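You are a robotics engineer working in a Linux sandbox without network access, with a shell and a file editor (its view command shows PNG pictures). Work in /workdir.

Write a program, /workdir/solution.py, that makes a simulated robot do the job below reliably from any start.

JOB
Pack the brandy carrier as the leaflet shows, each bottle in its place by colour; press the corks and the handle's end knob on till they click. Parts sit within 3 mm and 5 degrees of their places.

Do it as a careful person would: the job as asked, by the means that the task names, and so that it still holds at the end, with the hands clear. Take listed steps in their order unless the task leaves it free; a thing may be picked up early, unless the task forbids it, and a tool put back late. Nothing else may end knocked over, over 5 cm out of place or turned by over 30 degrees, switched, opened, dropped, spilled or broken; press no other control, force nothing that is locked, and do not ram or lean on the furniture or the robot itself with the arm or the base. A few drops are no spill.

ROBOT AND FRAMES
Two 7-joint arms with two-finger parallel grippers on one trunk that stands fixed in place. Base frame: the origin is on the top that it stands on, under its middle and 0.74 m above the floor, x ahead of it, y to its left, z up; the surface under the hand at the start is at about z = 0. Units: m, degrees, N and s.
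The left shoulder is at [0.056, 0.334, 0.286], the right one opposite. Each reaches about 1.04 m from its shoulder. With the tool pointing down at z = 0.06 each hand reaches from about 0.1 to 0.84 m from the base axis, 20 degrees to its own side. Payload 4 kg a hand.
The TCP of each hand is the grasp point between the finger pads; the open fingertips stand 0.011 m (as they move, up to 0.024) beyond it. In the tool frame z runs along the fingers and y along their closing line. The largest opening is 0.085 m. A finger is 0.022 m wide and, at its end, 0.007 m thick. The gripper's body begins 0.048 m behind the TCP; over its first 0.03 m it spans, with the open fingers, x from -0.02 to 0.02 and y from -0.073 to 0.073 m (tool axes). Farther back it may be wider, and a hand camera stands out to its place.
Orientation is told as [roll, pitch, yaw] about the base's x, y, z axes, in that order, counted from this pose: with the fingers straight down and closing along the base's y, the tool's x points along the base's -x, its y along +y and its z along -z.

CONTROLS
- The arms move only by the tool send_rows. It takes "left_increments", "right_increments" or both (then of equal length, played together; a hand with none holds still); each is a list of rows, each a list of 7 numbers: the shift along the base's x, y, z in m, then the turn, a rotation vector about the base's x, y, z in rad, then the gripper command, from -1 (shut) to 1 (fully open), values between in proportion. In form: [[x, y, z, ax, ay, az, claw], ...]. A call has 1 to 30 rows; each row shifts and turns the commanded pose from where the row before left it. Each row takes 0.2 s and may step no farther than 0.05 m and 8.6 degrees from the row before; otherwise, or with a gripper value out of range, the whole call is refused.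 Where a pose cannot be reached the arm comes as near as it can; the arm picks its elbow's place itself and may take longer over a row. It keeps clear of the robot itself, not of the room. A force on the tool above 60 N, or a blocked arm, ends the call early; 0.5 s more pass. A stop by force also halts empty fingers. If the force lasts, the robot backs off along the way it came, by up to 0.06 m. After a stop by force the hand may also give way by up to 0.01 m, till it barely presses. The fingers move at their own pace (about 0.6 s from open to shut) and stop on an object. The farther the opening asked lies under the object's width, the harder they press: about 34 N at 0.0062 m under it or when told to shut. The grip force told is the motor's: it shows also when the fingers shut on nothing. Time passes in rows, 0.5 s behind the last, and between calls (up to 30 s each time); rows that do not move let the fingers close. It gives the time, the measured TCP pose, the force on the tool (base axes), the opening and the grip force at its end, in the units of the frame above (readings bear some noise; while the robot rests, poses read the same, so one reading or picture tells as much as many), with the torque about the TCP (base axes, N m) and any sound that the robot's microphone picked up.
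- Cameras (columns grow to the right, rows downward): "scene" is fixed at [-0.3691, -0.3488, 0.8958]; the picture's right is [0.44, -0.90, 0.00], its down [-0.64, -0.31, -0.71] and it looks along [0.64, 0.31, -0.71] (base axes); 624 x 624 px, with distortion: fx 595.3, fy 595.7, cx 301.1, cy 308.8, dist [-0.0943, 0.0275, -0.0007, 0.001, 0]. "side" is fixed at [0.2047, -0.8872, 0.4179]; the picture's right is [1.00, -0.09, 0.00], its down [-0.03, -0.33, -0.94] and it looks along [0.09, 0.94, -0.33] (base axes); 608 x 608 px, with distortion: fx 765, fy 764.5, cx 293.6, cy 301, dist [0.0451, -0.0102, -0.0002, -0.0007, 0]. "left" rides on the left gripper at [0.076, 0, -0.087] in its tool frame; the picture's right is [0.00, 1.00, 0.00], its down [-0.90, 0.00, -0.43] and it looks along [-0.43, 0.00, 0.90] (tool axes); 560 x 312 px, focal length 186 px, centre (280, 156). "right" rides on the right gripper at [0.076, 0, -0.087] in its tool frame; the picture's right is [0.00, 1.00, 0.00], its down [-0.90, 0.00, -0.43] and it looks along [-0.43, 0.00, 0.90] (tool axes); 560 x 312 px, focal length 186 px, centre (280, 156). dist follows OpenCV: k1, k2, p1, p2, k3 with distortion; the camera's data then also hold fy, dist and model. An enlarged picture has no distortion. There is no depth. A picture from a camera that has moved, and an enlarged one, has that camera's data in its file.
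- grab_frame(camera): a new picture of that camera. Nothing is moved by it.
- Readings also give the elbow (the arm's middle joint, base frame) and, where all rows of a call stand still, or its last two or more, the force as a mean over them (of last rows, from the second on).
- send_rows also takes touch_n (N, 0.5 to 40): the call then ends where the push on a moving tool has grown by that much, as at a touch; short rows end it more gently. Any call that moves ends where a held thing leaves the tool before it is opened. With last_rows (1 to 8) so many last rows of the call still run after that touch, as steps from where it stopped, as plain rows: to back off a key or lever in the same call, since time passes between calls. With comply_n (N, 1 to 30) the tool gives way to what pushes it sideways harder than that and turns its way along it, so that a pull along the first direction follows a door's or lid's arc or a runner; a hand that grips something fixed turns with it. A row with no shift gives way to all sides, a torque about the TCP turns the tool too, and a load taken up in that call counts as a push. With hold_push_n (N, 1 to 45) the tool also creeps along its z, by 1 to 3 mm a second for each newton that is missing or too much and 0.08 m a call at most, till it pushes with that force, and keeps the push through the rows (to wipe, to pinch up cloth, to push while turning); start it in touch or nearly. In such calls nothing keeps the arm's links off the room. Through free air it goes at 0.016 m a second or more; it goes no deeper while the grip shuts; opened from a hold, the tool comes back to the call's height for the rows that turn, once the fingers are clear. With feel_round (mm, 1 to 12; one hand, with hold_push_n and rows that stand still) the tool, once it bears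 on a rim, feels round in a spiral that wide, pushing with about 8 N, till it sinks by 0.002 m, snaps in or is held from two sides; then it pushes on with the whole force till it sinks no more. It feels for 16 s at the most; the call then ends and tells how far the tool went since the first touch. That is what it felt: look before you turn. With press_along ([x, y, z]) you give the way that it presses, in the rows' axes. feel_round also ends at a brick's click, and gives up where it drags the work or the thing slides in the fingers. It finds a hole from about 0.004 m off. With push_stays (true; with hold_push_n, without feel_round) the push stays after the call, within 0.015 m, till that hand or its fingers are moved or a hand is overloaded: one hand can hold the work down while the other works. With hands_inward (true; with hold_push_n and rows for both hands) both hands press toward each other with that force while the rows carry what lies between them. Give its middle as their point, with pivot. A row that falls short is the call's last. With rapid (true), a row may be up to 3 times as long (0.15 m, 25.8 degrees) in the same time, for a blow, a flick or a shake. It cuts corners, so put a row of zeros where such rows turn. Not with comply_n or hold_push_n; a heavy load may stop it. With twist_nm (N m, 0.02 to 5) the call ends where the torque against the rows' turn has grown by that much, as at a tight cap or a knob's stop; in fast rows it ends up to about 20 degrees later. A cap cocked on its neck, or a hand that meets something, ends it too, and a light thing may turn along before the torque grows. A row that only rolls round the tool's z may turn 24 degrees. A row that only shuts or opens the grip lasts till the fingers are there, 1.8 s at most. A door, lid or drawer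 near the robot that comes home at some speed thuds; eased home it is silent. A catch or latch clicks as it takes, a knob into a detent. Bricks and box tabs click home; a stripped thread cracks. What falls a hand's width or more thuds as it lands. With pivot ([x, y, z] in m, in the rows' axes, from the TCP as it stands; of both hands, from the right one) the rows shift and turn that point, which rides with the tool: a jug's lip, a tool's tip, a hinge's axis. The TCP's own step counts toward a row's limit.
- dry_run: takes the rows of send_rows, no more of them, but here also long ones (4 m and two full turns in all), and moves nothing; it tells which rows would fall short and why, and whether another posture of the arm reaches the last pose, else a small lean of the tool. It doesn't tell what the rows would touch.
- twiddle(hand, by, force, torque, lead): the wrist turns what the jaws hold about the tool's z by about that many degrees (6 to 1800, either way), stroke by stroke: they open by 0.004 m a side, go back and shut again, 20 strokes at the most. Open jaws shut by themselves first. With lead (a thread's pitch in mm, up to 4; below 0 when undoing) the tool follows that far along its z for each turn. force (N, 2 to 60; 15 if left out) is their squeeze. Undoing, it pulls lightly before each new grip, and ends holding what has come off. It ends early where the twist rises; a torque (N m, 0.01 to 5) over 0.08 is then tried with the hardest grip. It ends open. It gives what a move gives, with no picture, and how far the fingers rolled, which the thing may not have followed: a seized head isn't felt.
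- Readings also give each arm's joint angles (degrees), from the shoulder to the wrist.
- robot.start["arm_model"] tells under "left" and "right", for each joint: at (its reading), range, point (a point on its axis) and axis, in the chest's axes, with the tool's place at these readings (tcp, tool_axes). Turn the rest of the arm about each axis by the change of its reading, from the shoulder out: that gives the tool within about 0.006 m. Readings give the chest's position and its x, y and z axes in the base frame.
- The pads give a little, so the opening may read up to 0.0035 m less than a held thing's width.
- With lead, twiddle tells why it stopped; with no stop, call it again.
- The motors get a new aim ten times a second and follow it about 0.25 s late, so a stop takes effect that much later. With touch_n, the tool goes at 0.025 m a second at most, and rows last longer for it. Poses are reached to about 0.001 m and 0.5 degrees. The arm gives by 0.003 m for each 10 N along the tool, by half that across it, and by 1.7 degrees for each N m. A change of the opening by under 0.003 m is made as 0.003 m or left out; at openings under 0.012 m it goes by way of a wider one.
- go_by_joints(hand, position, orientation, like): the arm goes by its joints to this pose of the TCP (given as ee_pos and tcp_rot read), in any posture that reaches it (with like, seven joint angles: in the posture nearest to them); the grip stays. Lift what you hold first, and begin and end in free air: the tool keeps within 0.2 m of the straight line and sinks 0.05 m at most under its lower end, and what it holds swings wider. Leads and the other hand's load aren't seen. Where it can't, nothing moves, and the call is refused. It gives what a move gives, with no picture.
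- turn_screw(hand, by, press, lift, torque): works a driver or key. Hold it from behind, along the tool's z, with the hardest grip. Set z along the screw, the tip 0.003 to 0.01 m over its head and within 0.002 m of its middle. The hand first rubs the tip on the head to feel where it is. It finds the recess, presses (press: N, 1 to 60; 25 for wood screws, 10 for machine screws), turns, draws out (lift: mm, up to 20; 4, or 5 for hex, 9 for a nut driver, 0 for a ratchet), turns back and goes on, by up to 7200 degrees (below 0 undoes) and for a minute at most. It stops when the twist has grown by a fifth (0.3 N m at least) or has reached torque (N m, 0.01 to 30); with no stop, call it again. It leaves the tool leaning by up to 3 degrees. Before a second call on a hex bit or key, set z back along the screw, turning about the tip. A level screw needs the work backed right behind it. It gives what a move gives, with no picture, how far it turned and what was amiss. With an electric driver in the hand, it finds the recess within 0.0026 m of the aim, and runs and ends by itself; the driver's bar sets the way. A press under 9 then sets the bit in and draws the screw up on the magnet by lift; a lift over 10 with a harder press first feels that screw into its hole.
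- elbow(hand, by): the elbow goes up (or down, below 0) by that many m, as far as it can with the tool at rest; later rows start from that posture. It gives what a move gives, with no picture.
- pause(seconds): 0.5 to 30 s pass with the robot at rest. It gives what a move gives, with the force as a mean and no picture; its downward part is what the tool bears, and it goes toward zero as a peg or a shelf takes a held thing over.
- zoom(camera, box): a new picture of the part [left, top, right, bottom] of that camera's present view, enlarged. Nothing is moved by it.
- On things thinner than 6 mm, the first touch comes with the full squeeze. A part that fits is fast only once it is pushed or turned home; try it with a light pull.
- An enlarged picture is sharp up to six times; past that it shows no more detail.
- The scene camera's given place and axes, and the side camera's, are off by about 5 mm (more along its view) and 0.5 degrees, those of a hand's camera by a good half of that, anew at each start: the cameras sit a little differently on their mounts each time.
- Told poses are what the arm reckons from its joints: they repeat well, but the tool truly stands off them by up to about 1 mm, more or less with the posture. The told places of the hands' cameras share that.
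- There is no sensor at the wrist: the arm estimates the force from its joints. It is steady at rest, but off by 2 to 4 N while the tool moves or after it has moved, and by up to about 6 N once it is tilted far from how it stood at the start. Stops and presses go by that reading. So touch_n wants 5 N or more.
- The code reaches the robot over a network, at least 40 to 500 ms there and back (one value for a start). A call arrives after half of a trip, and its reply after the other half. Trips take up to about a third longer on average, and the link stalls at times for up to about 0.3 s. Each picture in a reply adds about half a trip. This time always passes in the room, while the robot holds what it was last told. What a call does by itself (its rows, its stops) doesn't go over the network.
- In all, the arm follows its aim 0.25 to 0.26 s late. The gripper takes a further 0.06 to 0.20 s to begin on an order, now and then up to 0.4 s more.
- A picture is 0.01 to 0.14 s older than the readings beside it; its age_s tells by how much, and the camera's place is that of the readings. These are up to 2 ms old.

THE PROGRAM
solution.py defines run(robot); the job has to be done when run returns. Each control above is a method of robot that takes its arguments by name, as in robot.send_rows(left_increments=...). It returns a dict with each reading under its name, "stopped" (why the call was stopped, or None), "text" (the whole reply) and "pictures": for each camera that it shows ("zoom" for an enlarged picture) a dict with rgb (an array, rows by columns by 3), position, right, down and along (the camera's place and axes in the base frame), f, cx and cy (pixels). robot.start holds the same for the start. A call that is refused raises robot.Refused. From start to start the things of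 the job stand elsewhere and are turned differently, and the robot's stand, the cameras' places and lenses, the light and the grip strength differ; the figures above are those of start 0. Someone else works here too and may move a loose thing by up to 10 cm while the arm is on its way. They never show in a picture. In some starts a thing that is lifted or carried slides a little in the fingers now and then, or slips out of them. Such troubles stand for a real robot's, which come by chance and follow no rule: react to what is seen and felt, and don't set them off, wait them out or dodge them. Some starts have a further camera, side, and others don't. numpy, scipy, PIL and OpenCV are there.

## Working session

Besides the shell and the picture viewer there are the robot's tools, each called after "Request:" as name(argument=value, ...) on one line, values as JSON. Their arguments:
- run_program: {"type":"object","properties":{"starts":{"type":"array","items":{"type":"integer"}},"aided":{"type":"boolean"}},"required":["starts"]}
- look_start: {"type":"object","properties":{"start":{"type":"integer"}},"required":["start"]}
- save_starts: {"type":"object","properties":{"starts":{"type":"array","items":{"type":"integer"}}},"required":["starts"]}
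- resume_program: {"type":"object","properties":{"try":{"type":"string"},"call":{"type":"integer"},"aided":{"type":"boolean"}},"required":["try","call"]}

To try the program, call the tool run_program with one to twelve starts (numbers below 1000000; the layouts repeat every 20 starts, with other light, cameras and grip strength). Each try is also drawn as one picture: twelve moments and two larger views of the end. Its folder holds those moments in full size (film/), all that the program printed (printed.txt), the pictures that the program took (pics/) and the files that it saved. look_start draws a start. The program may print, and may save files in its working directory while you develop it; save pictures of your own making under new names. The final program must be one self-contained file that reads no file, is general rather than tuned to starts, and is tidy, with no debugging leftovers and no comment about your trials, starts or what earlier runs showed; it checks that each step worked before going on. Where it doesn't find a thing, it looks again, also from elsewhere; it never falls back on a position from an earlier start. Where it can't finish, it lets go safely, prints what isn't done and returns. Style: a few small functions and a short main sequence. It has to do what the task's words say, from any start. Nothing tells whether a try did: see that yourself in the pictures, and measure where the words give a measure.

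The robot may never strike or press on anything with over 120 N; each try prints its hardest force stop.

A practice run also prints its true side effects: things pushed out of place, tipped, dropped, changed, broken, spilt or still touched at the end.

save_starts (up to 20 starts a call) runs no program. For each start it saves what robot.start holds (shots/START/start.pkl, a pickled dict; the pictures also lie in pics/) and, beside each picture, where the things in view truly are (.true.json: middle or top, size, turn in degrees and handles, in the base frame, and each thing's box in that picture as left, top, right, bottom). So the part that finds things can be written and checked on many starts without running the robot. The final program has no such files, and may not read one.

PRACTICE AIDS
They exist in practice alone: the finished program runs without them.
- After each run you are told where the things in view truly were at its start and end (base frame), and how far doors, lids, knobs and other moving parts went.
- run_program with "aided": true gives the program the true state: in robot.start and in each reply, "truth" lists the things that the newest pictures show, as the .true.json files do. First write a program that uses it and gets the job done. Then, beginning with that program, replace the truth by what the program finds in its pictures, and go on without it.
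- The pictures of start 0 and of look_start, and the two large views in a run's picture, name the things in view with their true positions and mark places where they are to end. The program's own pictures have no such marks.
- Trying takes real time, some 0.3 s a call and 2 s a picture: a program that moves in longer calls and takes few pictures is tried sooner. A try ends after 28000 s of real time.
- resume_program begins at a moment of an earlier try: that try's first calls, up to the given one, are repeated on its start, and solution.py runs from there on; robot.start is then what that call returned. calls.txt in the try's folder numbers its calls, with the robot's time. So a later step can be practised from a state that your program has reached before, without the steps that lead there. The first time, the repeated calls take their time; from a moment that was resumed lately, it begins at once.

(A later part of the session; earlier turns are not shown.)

```bash
cd /workdir && cat src/p1_geometry.py src/p2_models.py
```

```text
"""Packs the brandy carrier: divider cards, bottles, corks, handle rod and end knob.

Lengths are in mm and angles in degrees; a pose is a 4 x 4 matrix. Things are found by their
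colours in views from above, and placed exactly by fitting their outlines to enlarged pictures.
"""
import itertools

import cv2
import numpy as np
from scipy.optimize import least_squares
from scipy.spatial.transform import Rotation


class Trouble(Exception):
    """A step did not go as planned."""


# ---------------------------------------------------------------- poses


def shift(x=0.0, y=0.0, z=0.0):
    pose = np.eye(4)
    pose[:3, 3] = x, y, z
    return pose


def turn(x=0.0, y=0.0, z=0.0):
    """The pose turned by this rotation vector."""
    pose = np.eye(4)
    pose[:3, :3] = cv2.Rodrigues(np.radians([x, y, z]).astype(float))[0]
    return pose


def nudge(six):
    """The pose for a shift and a rotation vector."""
    return shift(*six[:3]) @ turn(*six[3:])


def difference(start, end):
    """The shift and the rotation vector, in base axes, that lead from one pose to the other."""
    rotation = Rotation.from_matrix(end[:3, :3] @ start[:3, :3].T)
    return np.r_[end[:3, 3] - start[:3, 3], rotation.as_rotvec(degrees=True)]


def apply(pose, points):
    return np.asarray(points) @ pose[:3, :3].T + pose[:3, 3]


def inverse(pose):
    return np.linalg.inv(pose)


def length(vectors):
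    return np.linalg.norm(vectors, axis=-1)


def unit(vectors):
    return vectors / (length(vectors)[..., None] + 1e-9)


def bearing(vector):
    return np.degrees(np.arctan2(vector[1], vector[0]))


def wrap(angle):
    return (angle + 180) % 360 - 180


def pointing(heading, tilt=0.0):
    """The tool pointing down, its camera toward heading; with tilt the fingers lead that way."""
    return turn(z=heading) @ turn(x=180) @ turn(y=tilt)


# ---------------------------------------------------------------- shapes


def span(x, y, z):
    """A box, as its lowest and highest corner, from its ranges; a single r stands for -r..r."""
    return np.array([(-r, r) if np.isscalar(r) else sorted(r) for r in (x, y, z)], float).T


def grid(*axes):
    return np.array(list(itertools.product(*axes)), float)


def ring(radius, z, count=32):
    angles = np.linspace(0, 2 * np.pi, count + 1)
    return np.c_[radius * np.cos(angles), radius * np.sin(angles), np.full(count + 1, z)]


def rectangle(x, y, z):
    (x0, y0, _), (x1, y1, _) = span(x, y, 0)
    return np.array([[x0, y0, z], [x1, y0, z], [x1, y1, z], [x0, y1, z], [x0, y0, z]])


def frame(x, y, z):
    """The edges of a box."""
    low, high = (rectangle(x, y, level) for level in z)
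    return [low, high, *np.stack([low[:4], high[:4]], axis=1)]


class Shape:
    """A solid of boxes and of a profile [(radius, z), ...] turned about z.
    Its edges (polylines) and its colours ({colour: points}) show a camera where it is."""

    def __init__(self, boxes=(), profile=(), edges=(), colours=None):
        self.boxes, self.edges, self.colours = list(boxes), list(edges), colours
        self.cones = [(low, high) for low, high in zip(profile, profile[1:]) if high[1] > low[1]]
        corners = np.concatenate(self.boxes + [span(r, r, (z, z)) for r, z in profile])
        self.bounds = np.array([corners.min(axis=0), corners.max(axis=0)])

    def distance(self, points):
        """Roughly how far the points lie outside the solid (inside: below 0)."""
        gaps = [np.maximum(low - points, points - high) for low, high in self.boxes]
        radius, z = length(points[:, :2]), points[:, 2]
        for (r0, z0), (r1, z1) in self.cones:
            gaps.append(np.c_[radius - np.interp(z, (z0, z1), (r0, r1)), np.maximum(z0 - z, z - z1)])
        return np.min([length(np.maximum(gap, 0)) + np.minimum(gap.max(axis=1), 0) for gap in gaps], axis=0)

    def skin(self, spacing):
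        """Points all over the surface."""
        points = []
        for low, high in self.boxes:
            block = grid(*(np.linspace(a, b, int((b - a) / spacing) + 2) for a, b in zip(low, high)))
            points.append(block[((block == low) | (block == high)).any(axis=1)])
        for low, high in self.cones:
            for radius, z in np.linspace(low, high, int((high[1] - low[1]) / spacing) + 2):
                points.append(ring(radius, z, int(2 * np.pi * radius / spacing) + 4))
        return np.concatenate(points)

    def outline(self, eye):
        """Points on the edges and on the contours seen from eye, and the lines' directions there."""
        lines = list(self.edges)
        for (r0, z0), (r1, z1) in self.cones:
            cosine = (r0 + (r1 - r0) * (eye[2] - z0) / (z1 - z0)) / length(eye[:2])
            for side in (-1, 1) if abs(cosine) < 1 else ():
                spin = turn(z=bearing(eye) + side * np.degrees(np.arccos(cosine)))
                lines.append(apply(spin, [[r0, 0, z0], [r1, 0, z1]]))
        spacing = np.clip(length(self.bounds[1] - self.bounds[0]) / 60, 0.8, 3)
        pieces = [np.linspace(a, b, int(length(b - a) / spacing) + 2)
                  for line in lines for a, b in zip(line, line[1:])]
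        starts, ends = np.concatenate([p[:-1] for p in pieces]), np.concatenate([p[1:] for p in pieces])
        return (starts + ends) / 2, unit(ends - starts)


class Thing:
    """A shape that stands somewhere."""

    def __init__(self, shape, pose):
        self.shape, self.pose = shape, pose

    def distance(self, points, most):
        """How far the points lie from the thing, told up to `most`."""
        local = apply(inverse(self.pose), points)
        near = ((local > self.shape.bounds[0] - most) & (local < self.shape.bounds[1] + most)).all(axis=-1)
        gaps = np.full(near.shape, float(most))
        if near.any():
            gaps[near] = np.minimum(self.shape.distance(local[near]), most)
        return gaps


# ---------------------------------------------------------------- the parts, the room and the hand

FLOOR, RIM, POST_TOP, HOLE = 8, 58, 169, 152    # heights in the carrier; its plum logo faces -y
SIDES = (-1, 1)

CARRIER = Shape(
    boxes=[span(74, 49.4, (0, FLOOR)), span(66, 1.5, (0, RIM))]
    + [span(74, (43.5 * s, 49.4 * s), (0, RIM)) for s in SIDES]
    + [span((66 * s, 74 * s), 49.4, (0, RIM)) for s in SIDES]
    + [span((66 * s, 74 * s), 14, (0, POST_TOP)) for s in SIDES],
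    edges=frame(74, 49.4, (0, RIM)) + [rectangle(66, 43.5, RIM), rectangle(66, 1.5, RIM)]
    + [edge for s in SIDES for edge in frame((66 * s, 74 * s), 14, (RIM, POST_TOP))[1:]]
    + [apply(shift(z=HOLE) @ turn(y=90), ring(6.7, x, 20)) for x in (-74, -66, 66, 74)],
    colours={"wood": np.r_[grid((-66, -22, 22, 66), (-43, 0, 43), (8, 52)), grid((-70, 70), (0,), (90, 125, 160))]})
CARD = Shape(boxes=[span(43, 1.5, (0, 50))], edges=frame(43, 1.5, (0, 50)),
             colours={"wood": grid((-35, -20, 0, 20, 35), (0,), (25, 35, 45))})
BOTTLE = Shape(profile=[(20, 0), (20.2, 22), (20.2, 70), (20, 77), (18.5, 82), (10.7, 96.5), (10.6, 118)],
               edges=[ring(20.2, 22), ring(20.2, 70), ring(18.5, 82), ring(10.7, 112), ring(10.6, 118)],
               colours={"label": np.r_[ring(16, 30, 8), ring(16, 60, 8), ring(12, 85, 8), [[0, 0, 100]]]})
CORK = Shape(profile=[(6.5, 0), (6.5, 13), (12, 13), (12, 25)], edges=[ring(12, 13), ring(12, 25)],
             colours={"brown": np.r_[ring(7, 19, 6), [[0, 0, 14], [0, 0, 24]]]})
KNOB = Shape(profile=[(11, 0), (11, 19), (8, 22)], edges=[ring(11, 0), ring(7.5, 0), ring(11, 19), ring(8, 22)],
             colours={"brown": np.r_[ring(6, 5, 6), ring(6, 16, 6)]})
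ROD = Shape(profile=[(8, 0), (11, 3), (11, 20), (6, 20), (6, 179), (4.4, 181)],
            edges=[ring(8, 0), ring(11, 3), ring(11, 20), ring(6, 179, 16), ring(4.4, 181, 16)],
            colours={"brown": ring(5, 10, 4), "wood": grid((0,), (0,), range(30, 180, 12))})

# The fixed rail that offers rod and knob, the stand of the cards and the plate beside them.
RACK = Shape(
    boxes=[span(19, (-85, 185), (0, 8)), span(19, (-58, -48), (0, 24)), span(19, (60, 70), (0, 24)),
           span(19, (155, 173), (0, 21)), span((-133, -30), (55, 145), (0, 20)),
           span((-257, -171), (42, 178), (0, 18))],
    colours={"dark": np.r_[grid((-14, 14), range(-70, 180, 30), (8,)), grid((-120, -45), (100,), (20,)),
                           grid((-250, -214, -178), (48, 85, 135, 172), (18,))],
             "wood": np.r_[grid((0,), range(-60, 90, 20), (26,)), grid((-110, -81, -52), (75, 125), (45,))]})
LEAFLET_LEAN = turn(y=30)
LEAFLET = Shape(boxes=[span((-6, 10), 215, (-5, 302)), span((0, 110), 180, (0, 200))],
                colours={"wood": np.r_[grid((0,), (-175, -150, -120, -92), (16, 44, 72)),
                                       grid((0,), (140, 2, -134), (112, 202)), [[0, 2, 30]]]})

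SHOULDER = np.array([60, 330, 286])
ROOM = [Thing(Shape(boxes=[span(2000, 2000, (-100, 0))]), shift()),
        Thing(Shape(boxes=[span((-145, 75), 34, (70, 120))], profile=[(52, 0), (52, 100), (24, 100), (24, 900)]), shift()),
        *(Thing(Shape(profile=[(50, 0), (50, 200), (75, 200), (75, 340)]), shift(60, 330 * s)) for s in SIDES)]

# The hand camera's nominal place in the tool frame, and edges of the open hand in its view.
CAMERA = shift(76.2, 0.1, -86.7) @ turn(y=-25.48) @ turn(z=90)
HAND_EDGES = np.array([
    [[-10.8, 42.5, -24.5], [-10.7, 42.5, 3.5]], [[-5, 42.5, 11.2], [5, 42.5, 11.2]],
    [[10.5, 45, 8.5], [10.5, 49.3, 8.5]], [[11, 44.5, -26], [11, 48.3, -26]],
    [[11.15, 49, -22], [11.15, 49, -2]], [[7.1, 55.85, -21], [7.15, 55.8, -11]],
    [[-20.5, 46.95, -25.95], [-19.7, 37.45, -37.15]], [[9.6, 8.2, -47.65], [9.6, 14.4, -47.65]],
    [[10, 6.65, -48.2], [10, 0.85, -49.8]], [[10.5, 15.3, -49.25], [10.5, 15.35, -51.5]]])
OPEN_HAND = Shape(boxes=[span(1, 1, 1)], edges=[*HAND_EDGES, *HAND_EDGES * [1, -1, 1]])
WRIST = Shape(boxes=[span(20, 38, (-80, -48)), span((66, 100), 16, (-118, -84)), span((30, 80), 8, (-135, -105)),
                     span((0, 82), 47, (-185, -140)), span((-62, -30), 25, (-138, -88))],
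              profile=[(48, -340), (48, -140), (42, -135), (40, -75)])


def fingertip(opening):
    """How far the fingertips stand beyond the TCP."""
    return min(np.sqrt(57.2 ** 2 - (opening / 2 - 4.9) ** 2) - 32, 24.5)


def fingers(opening):
    """The two fingers with their links, in the tool frame."""
    half, tip = opening / 2, fingertip(opening)
    sections = [(11, 0, 7, -38, 0), (7.5, 0, 13.5, -38, -17), (20, 1, 14, -60, -39), (14, 7, 31, -115, -42)]
    return Shape(boxes=[span(x, (s * (half + y0), s * (half + y1)), (tip + z0, tip + z1))
                        for x, y0, y1, z0, z1 in sections for s in SIDES])


def hand_points(opening):
    """Points all over the hand, with the room that each wants round it."""
    near, far = fingers(opening).skin(6), WRIST.skin(16)
    return np.r_[near, far], np.r_[np.where(near[:, 2] < -45, 2, 0), np.full(len(far), 5)]


# ---------------------------------------------------------------- how each kind of part is handled

LYING = turn(x=-90)     # rod and knob lie with their axis along y
HALF_TURNS = [shift(), turn(z=180)]
ANY_TURN = [turn(z=angle) for angle in range(0, 360, 15)]


class Kind:
    """width: of the part between the fingers; holds: (drawback, pose of the fingertips on the part);
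    spins: turns that leave the part the same; stops: its poses, from its seat, where it is aimed on the way in;
    force: what it takes to press it home."""

    def __init__(self, shape, width, holds, spins, stops, force=0):
        self.shape, self.width, self.spins, self.stops, self.force = shape, width, spins, stops, force
        self.holds = sorted(((cost, tips @ shift(z=-fingertip(width))) for cost, tips in holds), key=lambda h: h[0])


KINDS = {
    "carrier": Kind(CARRIER, 8, [(0, shift(70 * s, 0, 142) @ pointing(90 * t)) for s in SIDES for t in SIDES],
                    [shift()], [shift(z=12)]),
    "card": Kind(CARD, 3, [(abs(tilt) / 60 + abs(x) / 60, shift(x, 0, 40) @ pointing(0, tilt) @ shift(z=8))
                           for x in (-27, -20, 20, 27) for tilt in (-35, -25, -15, 15, 25, 35)],
                 HALF_TURNS, [shift(z=RIM - FLOOR + 6)]),
    "bottle": Kind(BOTTLE, 21.2, [((tilt / 25) ** 2, shift(z=108) @ pointing(0, tilt) @ shift(z=10 - abs(tilt) / 8))
                                  for tilt in range(-40, 41, 10)],
                   ANY_TURN, [shift(z=RIM - FLOOR + 8)]),
    "cork": Kind(CORK, 24, [((tilt / 25) ** 2, shift(z=19) @ pointing(0, tilt) @ shift(z=7))
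                            for tilt in range(-50, 51, 10)],
                 ANY_TURN, [shift(z=22)], force=32),
    "rod": Kind(ROD, 22, [(abs(tilt + 30) / 20, inverse(LYING) @ shift(0, 8.5, -6) @ pointing(-90, tilt))
                          for tilt in (-35, -30, -25)],
                [shift()], [shift(z=-171), shift(z=-31)]),
    "knob": Kind(KNOB, 22, [(0, inverse(LYING) @ shift(0, 13, -3.5) @ pointing(90 * s)) for s in SIDES],
                 [shift()], [shift(z=22)], force=32)}


class Part(Thing):
    """A part of the job, with its seat in the carrier."""

    def __init__(self, name, seat=None):
        self.name, self.kind, self.seat, self.packed = name, KINDS[name.split()[-1]], seat, False
        super().__init__(self.kind.shape, None)
        self.colours = {name.split()[0] if colour == "label" else colour: points
                        for colour, points in self.shape.colours.items()}


def leaflet_steps():
    """The parts in the leaflet's order: cards, back row, front row, corks, rod, knob."""
    cells = [(x, y) for y in (22.5, -22.5) for x in (-45, 0, 45)]
    colours = "red", "black", "blue", "purple", "yellow", "green"
    return [*(Part("card", shift(22.5 * s, 0, FLOOR) @ turn(z=90)) for s in SIDES),
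            *(Part(f"{colour} bottle", shift(*cell, FLOOR)) for colour, cell in zip(colours, cells)),
            *(Part(f"{colour} bottle's cork", shift(*cell, FLOOR + 105)) for colour, cell in zip(colours, cells)),
            Part("rod", shift(94.5, 0, HOLE) @ turn(z=90) @ LYING),
            Part("knob", shift(-74, 0, HOLE) @ turn(z=90) @ LYING)]
```

```bash
cd /workdir && cat src/p3_vision.py src/p4_survey.py src/p5_arm.py; cat dev/dbg.py dev/surv.py; cat solution.py | tail -60
```

```text
# ---------------------------------------------------------------- fitting outlines to pictures


class View:
    """A picture with the pose of its camera and the hand that may hide part of it."""

    def __init__(self, picture, pose, hand=()):
        self.rgb, self.pose, self.hand = picture["rgb"], pose, list(hand)
        self.focal, self.centre = picture["f"], np.array([picture["cx"], picture["cy"]]) - 0.5
        self.size = np.array(self.rgb.shape[1::-1])
        self.lab = cv2.cvtColor(self.rgb.astype(np.float32) / 255, cv2.COLOR_RGB2Lab)

    def pixels(self, points):
        local = apply(inverse(self.pose), points)
        return self.centre + self.focal * local[..., :2] / np.maximum(local[..., 2:], 1)

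    def shows(self, points, things):
        """Which points lie in the picture, with none of the things in front of them."""
        pixels = self.pixels(points)
        shown = ((pixels > 2) & (pixels < self.size - 3)).all(axis=1)
        rays = points[:, None] + unit(self.pose[:3, 3] - points)[:, None] * np.arange(1.5, 200, 2)[:, None]
        rays = np.where(length(rays - self.pose[:3, 3])[..., None] > 45, rays, rays[:, :1])
        for thing in things:
            shown[shown] = (thing.distance(rays[shown], 0) > -0.2).all(axis=1)
        return shown


def sample(image, pixels):
    return cv2.remap(image, pixels.astype(np.float32), None, cv2.INTER_LINEAR)


class Trace:
    """The visible outline of a thing in one view, and the picture's edges near it."""

    def __init__(self, view, thing, others):
        points, directions = thing.shape.outline(apply(inverse(thing.pose), view.pose[:3, 3]))
        shown = view.shows(apply(thing.pose, points), [thing, *others, *view.hand])
        self.view, self.points, self.directions = view, points[shown], directions[shown]
        depth = length(apply(thing.pose, self.points) - view.pose[:3, 3])
        self.scale = np.median(depth) / view.focal if shown.any() else 1    # mm a pixel

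    def project(self, pose):
        return self.view.pixels(apply(pose, self.points))

    def normals(self, pose):
        along = self.view.pixels(apply(pose, self.points + 0.1 * self.directions)) - self.project(pose)
        return unit(along[:, ::-1] * [1, -1])

    def match(self, pose_for, amounts, changes, blur):
        """How well the outline lies on edges after each of these small changes of the amounts."""
        pixels, normals = self.project(pose_for(amounts)), self.normals(pose_for(amounts)).astype(np.float32)
        slopes = np.array([self.project(pose_for(amounts + step)) - pixels for step in 0.1 * np.eye(6)]) / 0.1
        sigma = max(blur / self.scale, 1)
        image = cv2.GaussianBlur(self.view.lab, (0, 0), sigma)
        down, right = (2.5 * sigma * part for part in np.gradient(image, axis=(0, 1)))
        tensor = np.dstack([(right * right).sum(2), 2 * (right * down).sum(2), (down * down).sum(2)])
        found = sample(tensor, pixels + np.tensordot(changes, slopes, 1))
        across = np.einsum("kni,ni->kn", found, normals[:, [0, 0, 1]] * normals[:, [0, 1, 1]])
        contrast = np.sqrt(np.maximum(across, 0))
        return (contrast / (contrast + 20)).sum(axis=1)

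    def latch(self, pose, window):
        """Notes the sharpest edge within `window` of each point."""
        pixels, self.across = self.project(pose), self.normals(pose)
        reach = int(window / self.scale) + 2
        steps = np.arange(-reach - 1, reach + 2)
        strips = sample(cv2.GaussianBlur(self.view.lab, (0, 0), 0.9),
                        pixels[:, None] + self.across[:, None] * steps[:, None])
        contrast = length(strips[:, 2:] - strips[:, :-2])
        before, peak, after = contrast[:, :-2], contrast[:, 1:-1], contrast[:, 2:]
        rating = peak * ((peak >= before) & (peak > after)) * (1 - 0.6 * (steps[2:-2] / reach) ** 2)
        best = np.arange(len(pixels)), rating.argmax(axis=1)
        fraction = (before - after)[best] / np.minimum(2 * (before + after - 2 * peak)[best], -1e-6)
        self.edges = pixels + self.across * (steps[2:-2][best[1]] + np.clip(fraction, -0.5, 0.5))[:, None]
        self.found = rating[best] > 2.5

    def misses(self, pose):
        """How far the points are from their edges, in mm."""
        return (((self.project(pose) - self.edges) * self.across).sum(axis=1) * self.scale)[self.found]


def fit(thing, views, play, pivot=None, others=(), tolerance=0.2):
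    """The pose that lays the thing's outline on the views' edges, and the share of it that then does.
    It may have shifted along and turned about the pivot's axes (or its own) by the six amounts of play."""
    pivot = thing.pose if pivot is None else pivot
    local = inverse(pivot) @ thing.pose

    def pose_for(amounts):
        return pivot @ nudge(amounts * play) @ local

    def trace(amounts):
        traces = [Trace(view, Thing(thing.shape, pose_for(amounts)), others) for view in views]
        return [trace for trace in traces if len(trace.points) > 8]

    random, amounts = np.random.default_rng(0), np.zeros(6)
    traces = trace(amounts)
    for share in (1, 0.4, 0.15) if traces else ():
        tries = share * random.uniform(-1, 1, (2500, 6)) * random.uniform(0.4, 1, (2500, 1)) * np.sign(play)
        score = sum(trace.match(pose_for, amounts, tries, share * max(play[:3]) / 5) for trace in traces)
        amounts = amounts + tries[np.argmax(score * (1 - 0.02 * length(amounts + tries) ** 2))]
    traces = trace(amounts)
    if not traces:
        return thing.pose, 0
    count = sum(len(trace.points) for trace in traces)

    def residuals(values):
        misses = np.concatenate([trace.misses(pose_for(values)) for trace in traces]) / tolerance
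        return np.r_[misses / (1 + misses ** 2) ** 0.35 * np.sqrt(80 / count), 2 * values]

    for window in (1.2, 0.8, 0.5):
        for trace in traces:
            trace.latch(pose_for(amounts), window)
        amounts = least_squares(residuals, amounts, max_nfev=8).x
    hits = sum((np.abs(t.misses(pose_for(amounts))) < 0.2 + 0.5 * t.scale).sum() for t in traces)
    return pose_for(amounts), hits / count


# ---------------------------------------------------------------- finding things by colour

CELL, CORNER, CELLS = 4, (-80, -600), (215, 335)    # the searched part of the table, as a raster


def colour_masks(rgb):
    """Which pixels have which colour, with the table taken as white."""
    rgb = rgb.astype(np.float32)
    bright, spread = rgb.max(axis=2), np.ptp(rgb, axis=2)
    pale = (spread < 0.2 * bright) & (bright >= np.median(bright))
    white = np.median(rgb[pale], axis=0) if pale.any() else np.float32(190)
    hue, saturation, value = cv2.split(cv2.cvtColor(rgb / white, cv2.COLOR_RGB2HSV))

    def hues(low, high, least_saturation=0.33, least_value=0.1):
        return ((hue - low) % 360 < high - low) & (saturation > least_saturation) & (value > least_value)

    grey = (saturation < 0.35) | (np.abs(hue - 225) < 40)
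    return {"red": hues(-20, 12), "brown": hues(14, 29.5), "wood": hues(28.5, 42), "yellow": hues(43, 60, 0.55, 0.4),
            "green": hues(90, 150), "blue": hues(200, 230, 0.55, 0.35), "purple": hues(250, 300),
            "dark": grey & (value < 0.58), "black": value < 0.25}


class Survey:
    """Views of the table from several sides, in which things are found one after the other."""

    def __init__(self, views):
        self.views, self.masks = views, [colour_masks(view.rgb) for view in views]
        self.open = [np.ones(view.rgb.shape[:2], np.float32) for view in views]
        for view, pixels in zip(views, self.open):
            for thing in view.hand:
                self.paint_out(thing, view, pixels)

    @staticmethod
    def paint_out(thing, view, pixels):
        shape = thing.shape
        for piece in [Shape(boxes=[box]) for box in shape.boxes] + [Shape(profile=cone) for cone in shape.cones]:
            points = apply(thing.pose, piece.skin(15))
            points = points[apply(inverse(view.pose), points)[:, 2] > 20]
            if len(points):
                hull = cv2.convexHull(view.pixels(points).round().astype(np.int32))
                cv2.fillConvexPoly(pixels, hull, 0)
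                cv2.polylines(pixels, [hull], True, 0, 2)

    def set_aside(self, thing):
        """Leaves the thing's pixels out of later searches."""
        for view, pixels in zip(self.views, self.open):
            self.paint_out(thing, view, pixels)

    def layer(self, colour, z):
        """For each cell at this height, about the share of the views that see the colour there."""
        sums = np.zeros((*CELLS[::-1], 2), np.float32)
        for view, masks, pixels in zip(self.views, self.masks, self.open):
            lens = np.array([[view.focal, 0, view.centre[0]], [0, view.focal, view.centre[1]], [0, 0, 1]])
            plane = np.array([[CELL, 0, CORNER[0]], [0, CELL, CORNER[1]], [0, 0, z], [0, 0, 1]])
            sums += cv2.warpPerspective(np.dstack([masks[colour] * pixels, pixels]), lens @ inverse(view.pose)[:3] @ plane,
                                        CELLS, flags=cv2.INTER_LINEAR | cv2.WARP_INVERSE_MAP)
        return sums[..., 0] / (sums[..., 1] + 1)

    def find(self, colours, rests):
        """Where the coloured points fit best, in one of the rests and shifted over the table; and how well."""
        layers, best = {}, (None, -1)
        for rest in rests:
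            total = []
            for colour, points in colours.items():
                for x, y, z in np.round(apply(rest, points) / CELL).astype(int):
                    if (colour, z) not in layers:
                        layers[colour, z] = np.pad(self.layer(colour, z * CELL), 100)
                    total.append(layers[colour, z][100 + y:100 + y + CELLS[1], 100 + x:100 + x + CELLS[0]])
            _, score, _, cell = cv2.minMaxLoc(cv2.GaussianBlur(sum(total) / len(total), (0, 0), 0.7))
            if score > best[1]:
                best = shift(*np.add(CORNER, CELL * np.array(cell))) @ rest, score
        return best


# ---------------------------------------------------------------- the arms

UPPER_ARM, FOREARM, HAND = 420.8, 314.3, 309.7


class Arm:
    """One arm with its gripper and its hand camera."""

    def __init__(self, robot, side):
        self.robot, self.side, self.sign = robot, side, 1 if side == "left" else -1
        self.shoulder = SHOULDER * [1, self.sign, 1]
        self.rest = shift(260, 490 * self.sign, 380) @ pointing(40 * self.sign, 10)
        self.camera = CAMERA            # where the camera truly sits on the tool
        self.bias = np.zeros(3)         # the camera's reckoning of the TCP less the arm's
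        self.claw = 1
        self.part, self.grasp = None, None    # the part in the fingers, and its pose in the tool frame
        self.note(robot.start)

    def note(self, reply):
        self.reply, self.opening = reply, 1000 * self.read("grip_width", reply)
        self.pose = shift(*1000 * self.read("ee_pos", reply) + self.bias)
        self.pose[:3, :3] = Rotation.from_euler("xyz", self.read("tcp_rot", reply), degrees=True).as_matrix()
        self.pose = self.pose @ turn(y=180)
        self.load()

    def read(self, name, reply=None):
        return np.array((reply or self.reply)[f"{self.side}_{name}"])

    def hand(self):
        return [Thing(fingers(self.opening), self.pose), Thing(WRIST, self.pose)]

    def load(self):
        """The part in the fingers, placed where the hand now is."""
        if self.part is None:
            return []
        self.part.pose = self.pose @ self.grasp
        return [self.part]

    def posture(self, pose):
        """The elbow's place and the wrist's three angles, with the elbow straight above; None out of reach."""
        wrist = apply(pose, [0, 0, -HAND])
        ray = wrist - self.shoulder
        reach = length(ray)
        if not 270 < reach < 715:
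            return None
        rise = np.arcsin(ray[2] / reach) + np.arccos((UPPER_ARM ** 2 + reach ** 2 - FOREARM ** 2) / (2 * UPPER_ARM * reach))
        facing = turn(z=bearing(ray))
        elbow = self.shoulder + apply(facing, [UPPER_ARM * np.cos(rise), 0, UPPER_ARM * np.sin(rise)])
        forearm, side, x, z = unit(wrist - elbow), facing[:3, 1], pose[:3, 0], pose[:3, 2]
        hinge = unit(np.cross(forearm, z))
        angles = np.degrees([np.arctan2(np.cross(side, hinge) @ forearm, side @ hinge), np.arccos(forearm @ z),
                             np.arctan2(x @ hinge, x @ np.cross(z, hinge))])
        return (elbow, angles) if abs(angles[0]) < 90 and 15 < angles[1] < 111 and abs(angles[2]) < 160 else None

    def strain(self, pose):
        """How awkward the pose is for the arm; infinite out of reach."""
        posture = self.posture(pose)
        if posture is None:
            return np.inf
        reach = length(apply(pose, [0, 0, -HAND]) - self.shoulder)
        return np.sum(((posture[1] - [0, 65, 0]) / [65, 55, 130]) ** 4) + ((reach - 480) / 230) ** 6

    def polar(self, pose):
        """The wrist's bearing and range from the shoulder, the TCP's height, and the tool's heading and tilt."""
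        ray = apply(pose, [0, 0, -HAND]) - self.shoulder
        heading, tilt = bearing(pose[:2, 1]) + 90, bearing([-pose[2, 2], pose[2, 0]])
        return np.array([bearing(ray), length(ray[:2]), pose[2, 3], wrap(heading - bearing(ray)), tilt])

    def arc(self, start, end, height):
        """Level poses at this height that swing round the shoulder from above start to above end."""
        first, last = self.polar(start), self.polar(end)
        poses = []
        for angle, reach, _, heading, tilt in np.linspace(first, last, int(np.max(np.abs(last - first) / [3, 25, 1e9, 7, 6])) + 2):
            pose = shift(*self.shoulder) @ turn(z=angle) @ shift(reach) @ pointing(heading, tilt) @ shift(z=HAND)
            poses.append(shift(z=height - pose[2, 3]) @ pose)
        return poses

    def follow(self, poses, step=35, **options):
        """Moves through the poses in straight rows of `step` at most. Tells why it stopped early, if it did."""
        rows = []
        for start, end in zip([self.pose, *poses], poses):
            change = difference(start, end)
            count = int(max(length(change[:3]) / step, length(change[3:]) / 8)) + 1
            rows += [[*change[:3] / 1000 / count, *np.radians(change[3:]) / count, self.claw]] * count
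        for first in range(0, len(rows), 30):
            self.note(self.robot.send_rows(**{f"{self.side}_increments": rows[first:first + 30]}, **options))
            if self.reply["stopped"] or "out of reach" in self.reply["text"]:
                return self.reply["stopped"] or "out of reach"
        return None

    def grip(self, opening):
        self.claw = min(opening / 42.5 - 1, 1)
        self.follow([self.pose])

    def unwind(self):
        """Goes to the rest pose by the joints, so that the elbow stands straight above again."""
        angles = Rotation.from_matrix((self.rest @ turn(y=180))[:3, :3]).as_euler("xyz", degrees=True)
        self.note(self.robot.go_by_joints(hand=self.side, position=list(self.rest[:3, 3] / 1000),
                                          orientation=list(angles), like=[-40, -15, 0, 110, 0, 75, 0]))

    def view(self, box=None):
        """A new picture from the hand camera, or of a part of its view, enlarged."""
        if box is None:
            picture = self.robot.grab_frame(camera=self.side)["pictures"][self.side]
        else:
            picture = self.robot.zoom(camera=self.side, box=[int(edge) for edge in box])["pictures"]["zoom"]
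        told = shift(*1000 * np.array(picture["position"]))
        told[:3, :3] = Rotation.from_matrix(np.c_[picture["right"], picture["down"], picture["along"]]).as_matrix()
        self.pose = told @ inverse(CAMERA)
        self.bias = self.pose[:3, 3] - 1000 * self.read("ee_pos")
        self.load()
        return View(picture, self.pose @ self.camera, self.hand())

    def look_at(self, thing):
        """A picture enlarged to the thing."""
        local = apply(inverse(self.pose @ self.camera) @ thing.pose, thing.shape.skin(20))
        pixels = np.clip(186.2 * local[:, :2] / np.maximum(local[:, 2:], 1), [-280, -156], [280, 156])
        low, high, full = pixels.min(axis=0) - 14, pixels.max(axis=0) + 14, np.array([280, 156])
        half = full * np.clip(np.max((high - low) / 2 / full), 1 / 6, 1)
        middle = full + np.clip((low + high) / 2, half - full, full - half)
        return self.view(np.r_[middle - half, middle + half])

    def calibrate(self, views):
        """Finds where the camera sits on the tool, from pictures of the open fingers."""
        views = [View(dict(rgb=v.rgb, f=v.focal, cx=v.centre[0] + 0.5, cy=v.centre[1] + 0.5), shift()) for v in views]
        tool = inverse(CAMERA)
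        for play in (10, 3):
            tool, share = fit(Thing(OPEN_HAND, tool), views, [play] * 3 + [1.2] * 3, tolerance=0.04)
        self.camera = inverse(tool)
        return share
import sys,pickle,json,glob,time
def load(parts):
    g={}
    for p in parts: exec(compile(open(glob.glob(f'/workdir/src/{p}_*.py')[0]).read(),p,'exec'),g)
    return g
import sys; sys.path.insert(0,'/workdir/dev')
from dbg import *
globals().update(load(sys.P if hasattr(sys,'P') else ['p1','p2','p3']))
np.set_printoptions(precision=2,suppress=True,linewidth=200)
from PIL import Image
def truth(s):
    T={}
    for f in glob.glob(f'/workdir/shots/{s%20}/pics/*.true.json'):
        for t in json.load(open(f))['things']: T[t['name'],tuple(t['centre'])]=t
    return list(T.values())
def views(s):
    out=[]
    for a in pickle.load(open(glob.glob(f'/workdir/runs/*_start{s}/survey.pkl')[-1],'rb')):
        for rgb,p,o in a['shots']: out.append(View(dict(rgb=rgb,f=186.2,cx=280,cy=156),p@a['camera'],[Thing(fingers(o),p),Thing(WRIST,p)]))
    return out
            if self.reply["stopped"] or "out of reach" in self.reply["text"]:
                return self.reply["stopped"] or "out of reach"
        return None

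    def grip(self, opening):
        self.claw = min(opening / 42.5 - 1, 1)
        self.follow([self.pose])

    def unwind(self):
        """Goes to the rest pose by the joints, so that the elbow stands straight above again."""
        angles = Rotation.from_matrix((self.rest @ turn(y=180))[:3, :3]).as_euler("xyz", degrees=True)
        self.note(self.robot.go_by_joints(hand=self.side, position=list(self.rest[:3, 3] / 1000),
                                          orientation=list(angles), like=[-40, -15, 0, 110, 0, 75, 0]))

    def view(self, box=None):
        """A new picture from the hand camera, or of a part of its view, enlarged."""
        if box is None:
            picture = self.robot.grab_frame(camera=self.side)["pictures"][self.side]
        else:
            picture = self.robot.zoom(camera=self.side, box=[int(edge) for edge in box])["pictures"]["zoom"]
        told = shift(*1000 * np.array(picture["position"]))
        told[:3, :3] = Rotation.from_matrix(np.c_[picture["right"], picture["down"], picture["along"]]).as_matrix()
        self.pose = told @ inverse(CAMERA)
        self.bias = self.pose[:3, 3] - 1000 * self.read("ee_pos")
        return View(picture, self.pose @ self.camera, self.hand())

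    def look_at(self, thing):
        """A picture enlarged to the thing."""
        local = apply(inverse(self.pose @ self.camera) @ thing.pose, thing.shape.skin(20))
        pixels = np.clip(186.2 * local[:, :2] / np.maximum(local[:, 2:], 1), [-280, -156], [280, 156])
        low, high, full = pixels.min(axis=0) - 14, pixels.max(axis=0) + 14, np.array([280, 156])
        half = full * np.clip(np.max((high - low) / 2 / full), 1 / 6, 1)
        middle = full + np.clip((low + high) / 2, half - full, full - half)
        return self.view(np.r_[middle - half, middle + half])

    def calibrate(self, views):
        """Finds where the camera sits on the tool, from pictures of the open fingers."""
        views = [View(dict(rgb=v.rgb, f=v.focal, cx=v.centre[0] + 0.5, cy=v.centre[1] + 0.5), shift()) for v in views]
        tool = inverse(CAMERA)
        for play in (10, 3):
            tool, share = fit(Thing(OPEN_HAND, tool), views, np.diag([play] * 3 + [0.8] * 3), tolerance=0.04)
        self.camera = inverse(tool)
        return share
import pickle
def run(robot):
    np.set_printoptions(precision=1,suppress=True,linewidth=200)
    arms=[Arm(robot,s) for s in ('left','right')]; out=[]
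    for a in arms:
        a.follow([shift(z=380-a.pose[2,3])@a.pose]); a.unwind()
    for a in arms:
        s=a.sign; shots=[]; fing=[]
        for pose in (a.rest,shift(360,280*s,380)@pointing(0,15),shift(340,50*s,380)@pointing(-125*s,15),shift(480,60*s,380)@pointing(-10*s,5)):
            why=a.follow(a.arc(a.pose,pose,380)); shots.append((a.view(),a.pose,a.opening))
            if len(fing)<2: fing.append(a.view([150,167,410,312]))
            p=a.posture(pose)
            print(a.side,why,difference(pose,a.pose),a.bias,a.read('joint angles').round(),p and (p[1].round(),length(p[0]-1000*a.read('elbow')).round()),file=open('log.txt','a'))
        q=a.calibrate(fing); a.follow(a.arc(a.pose,a.rest,380))
        print(a.side,round(q,2),difference(shift(),inverse(CAMERA)@a.camera),a.read('joint angles').round(),a.reply['time'])
        out.append(dict(side=a.side,camera=a.camera,shots=[(v.rgb,p,o) for v,p,o in shots],fing=[(v.rgb,v.focal,v.centre) for v in fing]))
    pickle.dump(out,open('survey.pkl','wb'))
```

View /workdir/start0/pics/000_scene.png

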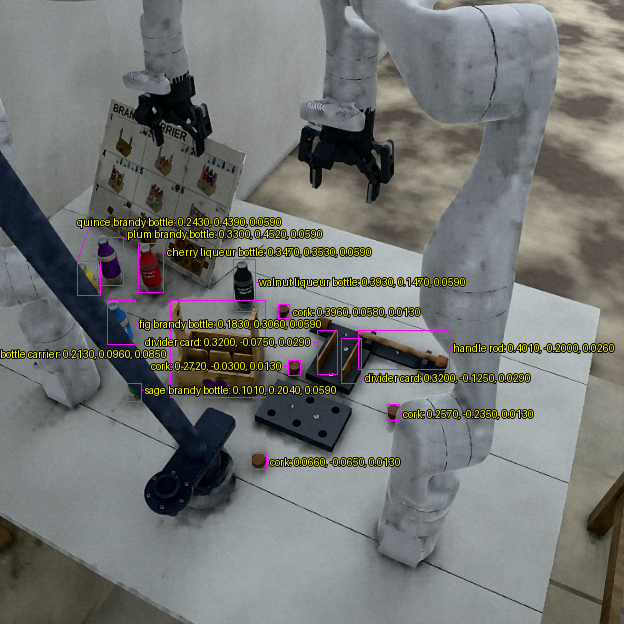

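```bash
cd /workdir && ls; ls runs; ls dev tmp | head -100; cat shots/0/pics/000_scene.true.json | head -c 3000
```

```text
dev
pics
runs
shots
solution.py
src
start0
tmp
002_start1
003_start1
004_start1
005_start1
006_start1
007_start0
007_start2
007_start4
007_start7
008_start0
008_start1
008_start2
008_start3
008_start4
008_start5
008_start6
008_start7
008_start8
008_start9
dev:
cal2.py
cal3.py
cal4.py
dbg.py
dims.py
dims2.py
dims3.py
dims4.py
geom.py
probe.py
surv.py

tmp:
a.png
a.py
b.png
b0.png
b00.png
b1.png
b10.png
b2.png
b20.png
b3.png
bb0.png
bb1.png
bb2.png
c0.png
c1.png
c2.png
c3.png
c4.png
c5.png
c6.png
c7.png
c8.png
cal1.py
d0.png
d1.png
d2.png
k0.png
k1.png
k2.png
m.png
m.py
m2.png
mont.py
mounts.pkl
n0.png
n1.png
n2.png
n3.png
r0.png
r1.png
r2.png
r3.png
r4.png
r7_0_fingers_l_01.png
r7_0_fingers_l_05.png
r7_0_fingers_r_03.png
r7_0_fingers_r_07.png
r7_0_plate_l_20.png
r7_0_plate_l_21.png
r7_0_plate_l_22.png
r7_0_plate_l_23.png
r7_0_plate_l_24.png
r7_0_plate_l_25.png
r7_0_plate_r_14.png
r7_0_plate_r_15.png
r7_0_plate_r_16.png
r7_0_plate_r_17.png
r7_0_plate_r_18.png
r7_0_plate_r_19.png
r7_0_sidebottle_s_08.png
r7_0_sidebottle_s_09.png
r7_0_sidebottle_s_10.png
r7_0_sidebottle_s_11.png
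r7_0_sidebottle_s_12.png
r7_0_sidebottle_s_13.png
r7_0_survey_l_00.png
r7_0_survey_l_04.png
r7_0_survey_r_02.png
r7_0_survey_r_06.png
r7_2_fingers_l_01.png
r7_2_fingers_l_05.png
r7_2_fingers_r_03.png
r7_2_fingers_r_07.png
r7_2_plate_l_20.png
r7_2_plate_l_21.png
r7_2_plate_l_22.png
r7_2_plate_l_23.png
r7_2_plate_l_24.png
r7_2_plate_l_25.png
r7_2_plate_r_14.png
r7_2_plate_r_15.png
r7_2_plate_r_16.png
r7_2_plate_r_17.png
r7_2_plate_r_18.png
r7_2_plate_r_19.png
r7_2_sidebottle_s_08.png
{"time_s": 0.0, "things": [{"name": "bottle carrier", "centre": [0.213, 0.096, 0.085], "size": [0.148, 0.099, 0.169], "yaw": -72.0, "tilt": 0, "foot_top_z": [0.0, 0.169], "box": [170, 300, 265, 397]}, {"name": "divider card", "centre": [0.32, -0.075, 0.029], "size": [0.086, 0.003, 0.05], "yaw": 0.0, "tilt": 0, "foot_top_z": [0.004, 0.054], "box": [317, 330, 337, 374]}, {"name": "divider card", "centre": [0.32, -0.125, 0.029], "size": [0.086, 0.003, 0.05], "yaw": 0.0, "tilt": 0, "foot_top_z": [0.004, 0.054], "box": [341, 338, 361, 383]}, {"name": "plum brandy bottle", "centre": [0.33, 0.452, 0.059], "size": [0.04, 0.04, 0.118], "yaw": -128.0, "tilt": 0, "foot_top_z": [0.0, 0.118], "box": [97, 237, 123, 285]}, {"name": "quince brandy bottle", "centre": [0.243, 0.439, 0.059], "size": [0.04, 0.04, 0.118], "yaw": 46.0, "tilt": 0, "foot_top_z": [0.0, 0.118], "box": [77, 261, 100, 295]}, {"name": "sage brandy bottle", "centre": [0.101, 0.204, 0.059], "size": [0.04, 0.04, 0.118], "yaw": 18.0, "tilt": 0, "foot_top_z": [0.0, 0.118], "box": [127, 383, 141, 401]}, {"name": "cherry liqueur bottle", "centre": [0.347, 0.353, 0.059], "size": [0.04, 0.04, 0.118], "yaw": -63.0, "tilt": 0, "foot_top_z": [0.0, 0.118], "box": [138, 243, 163, 292]}, {"name": "walnut liqueur bottle", "centre": [0.393, 0.147, 0.059],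 "size": [0.04, 0.04, 0.118], "yaw": -49.0, "tilt": 0, "foot_top_z": [0.0, 0.118], "box": [233, 259, 255, 311]}, {"name": "fig brandy bottle", "centre": [0.183, 0.306, 0.059], "size": [0.04, 0.04, 0.118], "yaw": -41.0, "tilt": 0, "foot_top_z": [0.0, 0.118], "box": [107, 300, 135, 344]}, {"name": "handle rod", "centre": [0.401, -0.2, 0.026], "size": [0.022, 0.022, 0.181], "yaw": 0.0, "tilt": 90, "foot_top_z": [0.014, 0.038], "box": [358, 330, 449, 369]}, {"name": "cork", "centre": [0.062, 0.08, 0.013], "size": [0.024, 0.024, 0.025], "yaw": 35.0, "tilt": 0, "foot_top_z": [0.0, 0.025]}, {"name": "cork", "centre": [0.272, -0.03, 0.013], "size": [0.024, 0.024, 0.025], "yaw": -87.0, "tilt": 0, "foot_top_z": [0.0, 0.025], "box": [288, 360, 300, 375]}, {"name": "cork", "centre": [0.377, -0.368, 0.013], "size": [0.024, 0.024, 0.025], "yaw": 68.0, "tilt": 0, "foot_top_z": [0.0, 0.025]}, {"name": "cork", "centre": [0.396, 0.058, 0.013], "size": [0.024, 0.024, 0.025], "yaw": -163.0, "tilt": 0, "foot_top_z": [0.0, 0.025], "box": [278, 304, 289, 318]}, {"name": "cork", "centre": [0.257, -0.235, 0.013], "size": [0.024, 0.024, 0.025], "yaw": -28.0, "tilt": 0, "foot_top_z": [0.0, 0.025], "box": [387, 404, 399, 420]}, {"name": "cork", "centre": [0.066, -0.065, 0.013], "size": [0.024, 0.024, 0.025], "yaw": 93.0, "tilt": 0, "foot_top_z": [0.0, 0.025], "box": [251, 453, 266, 469]}]}
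```

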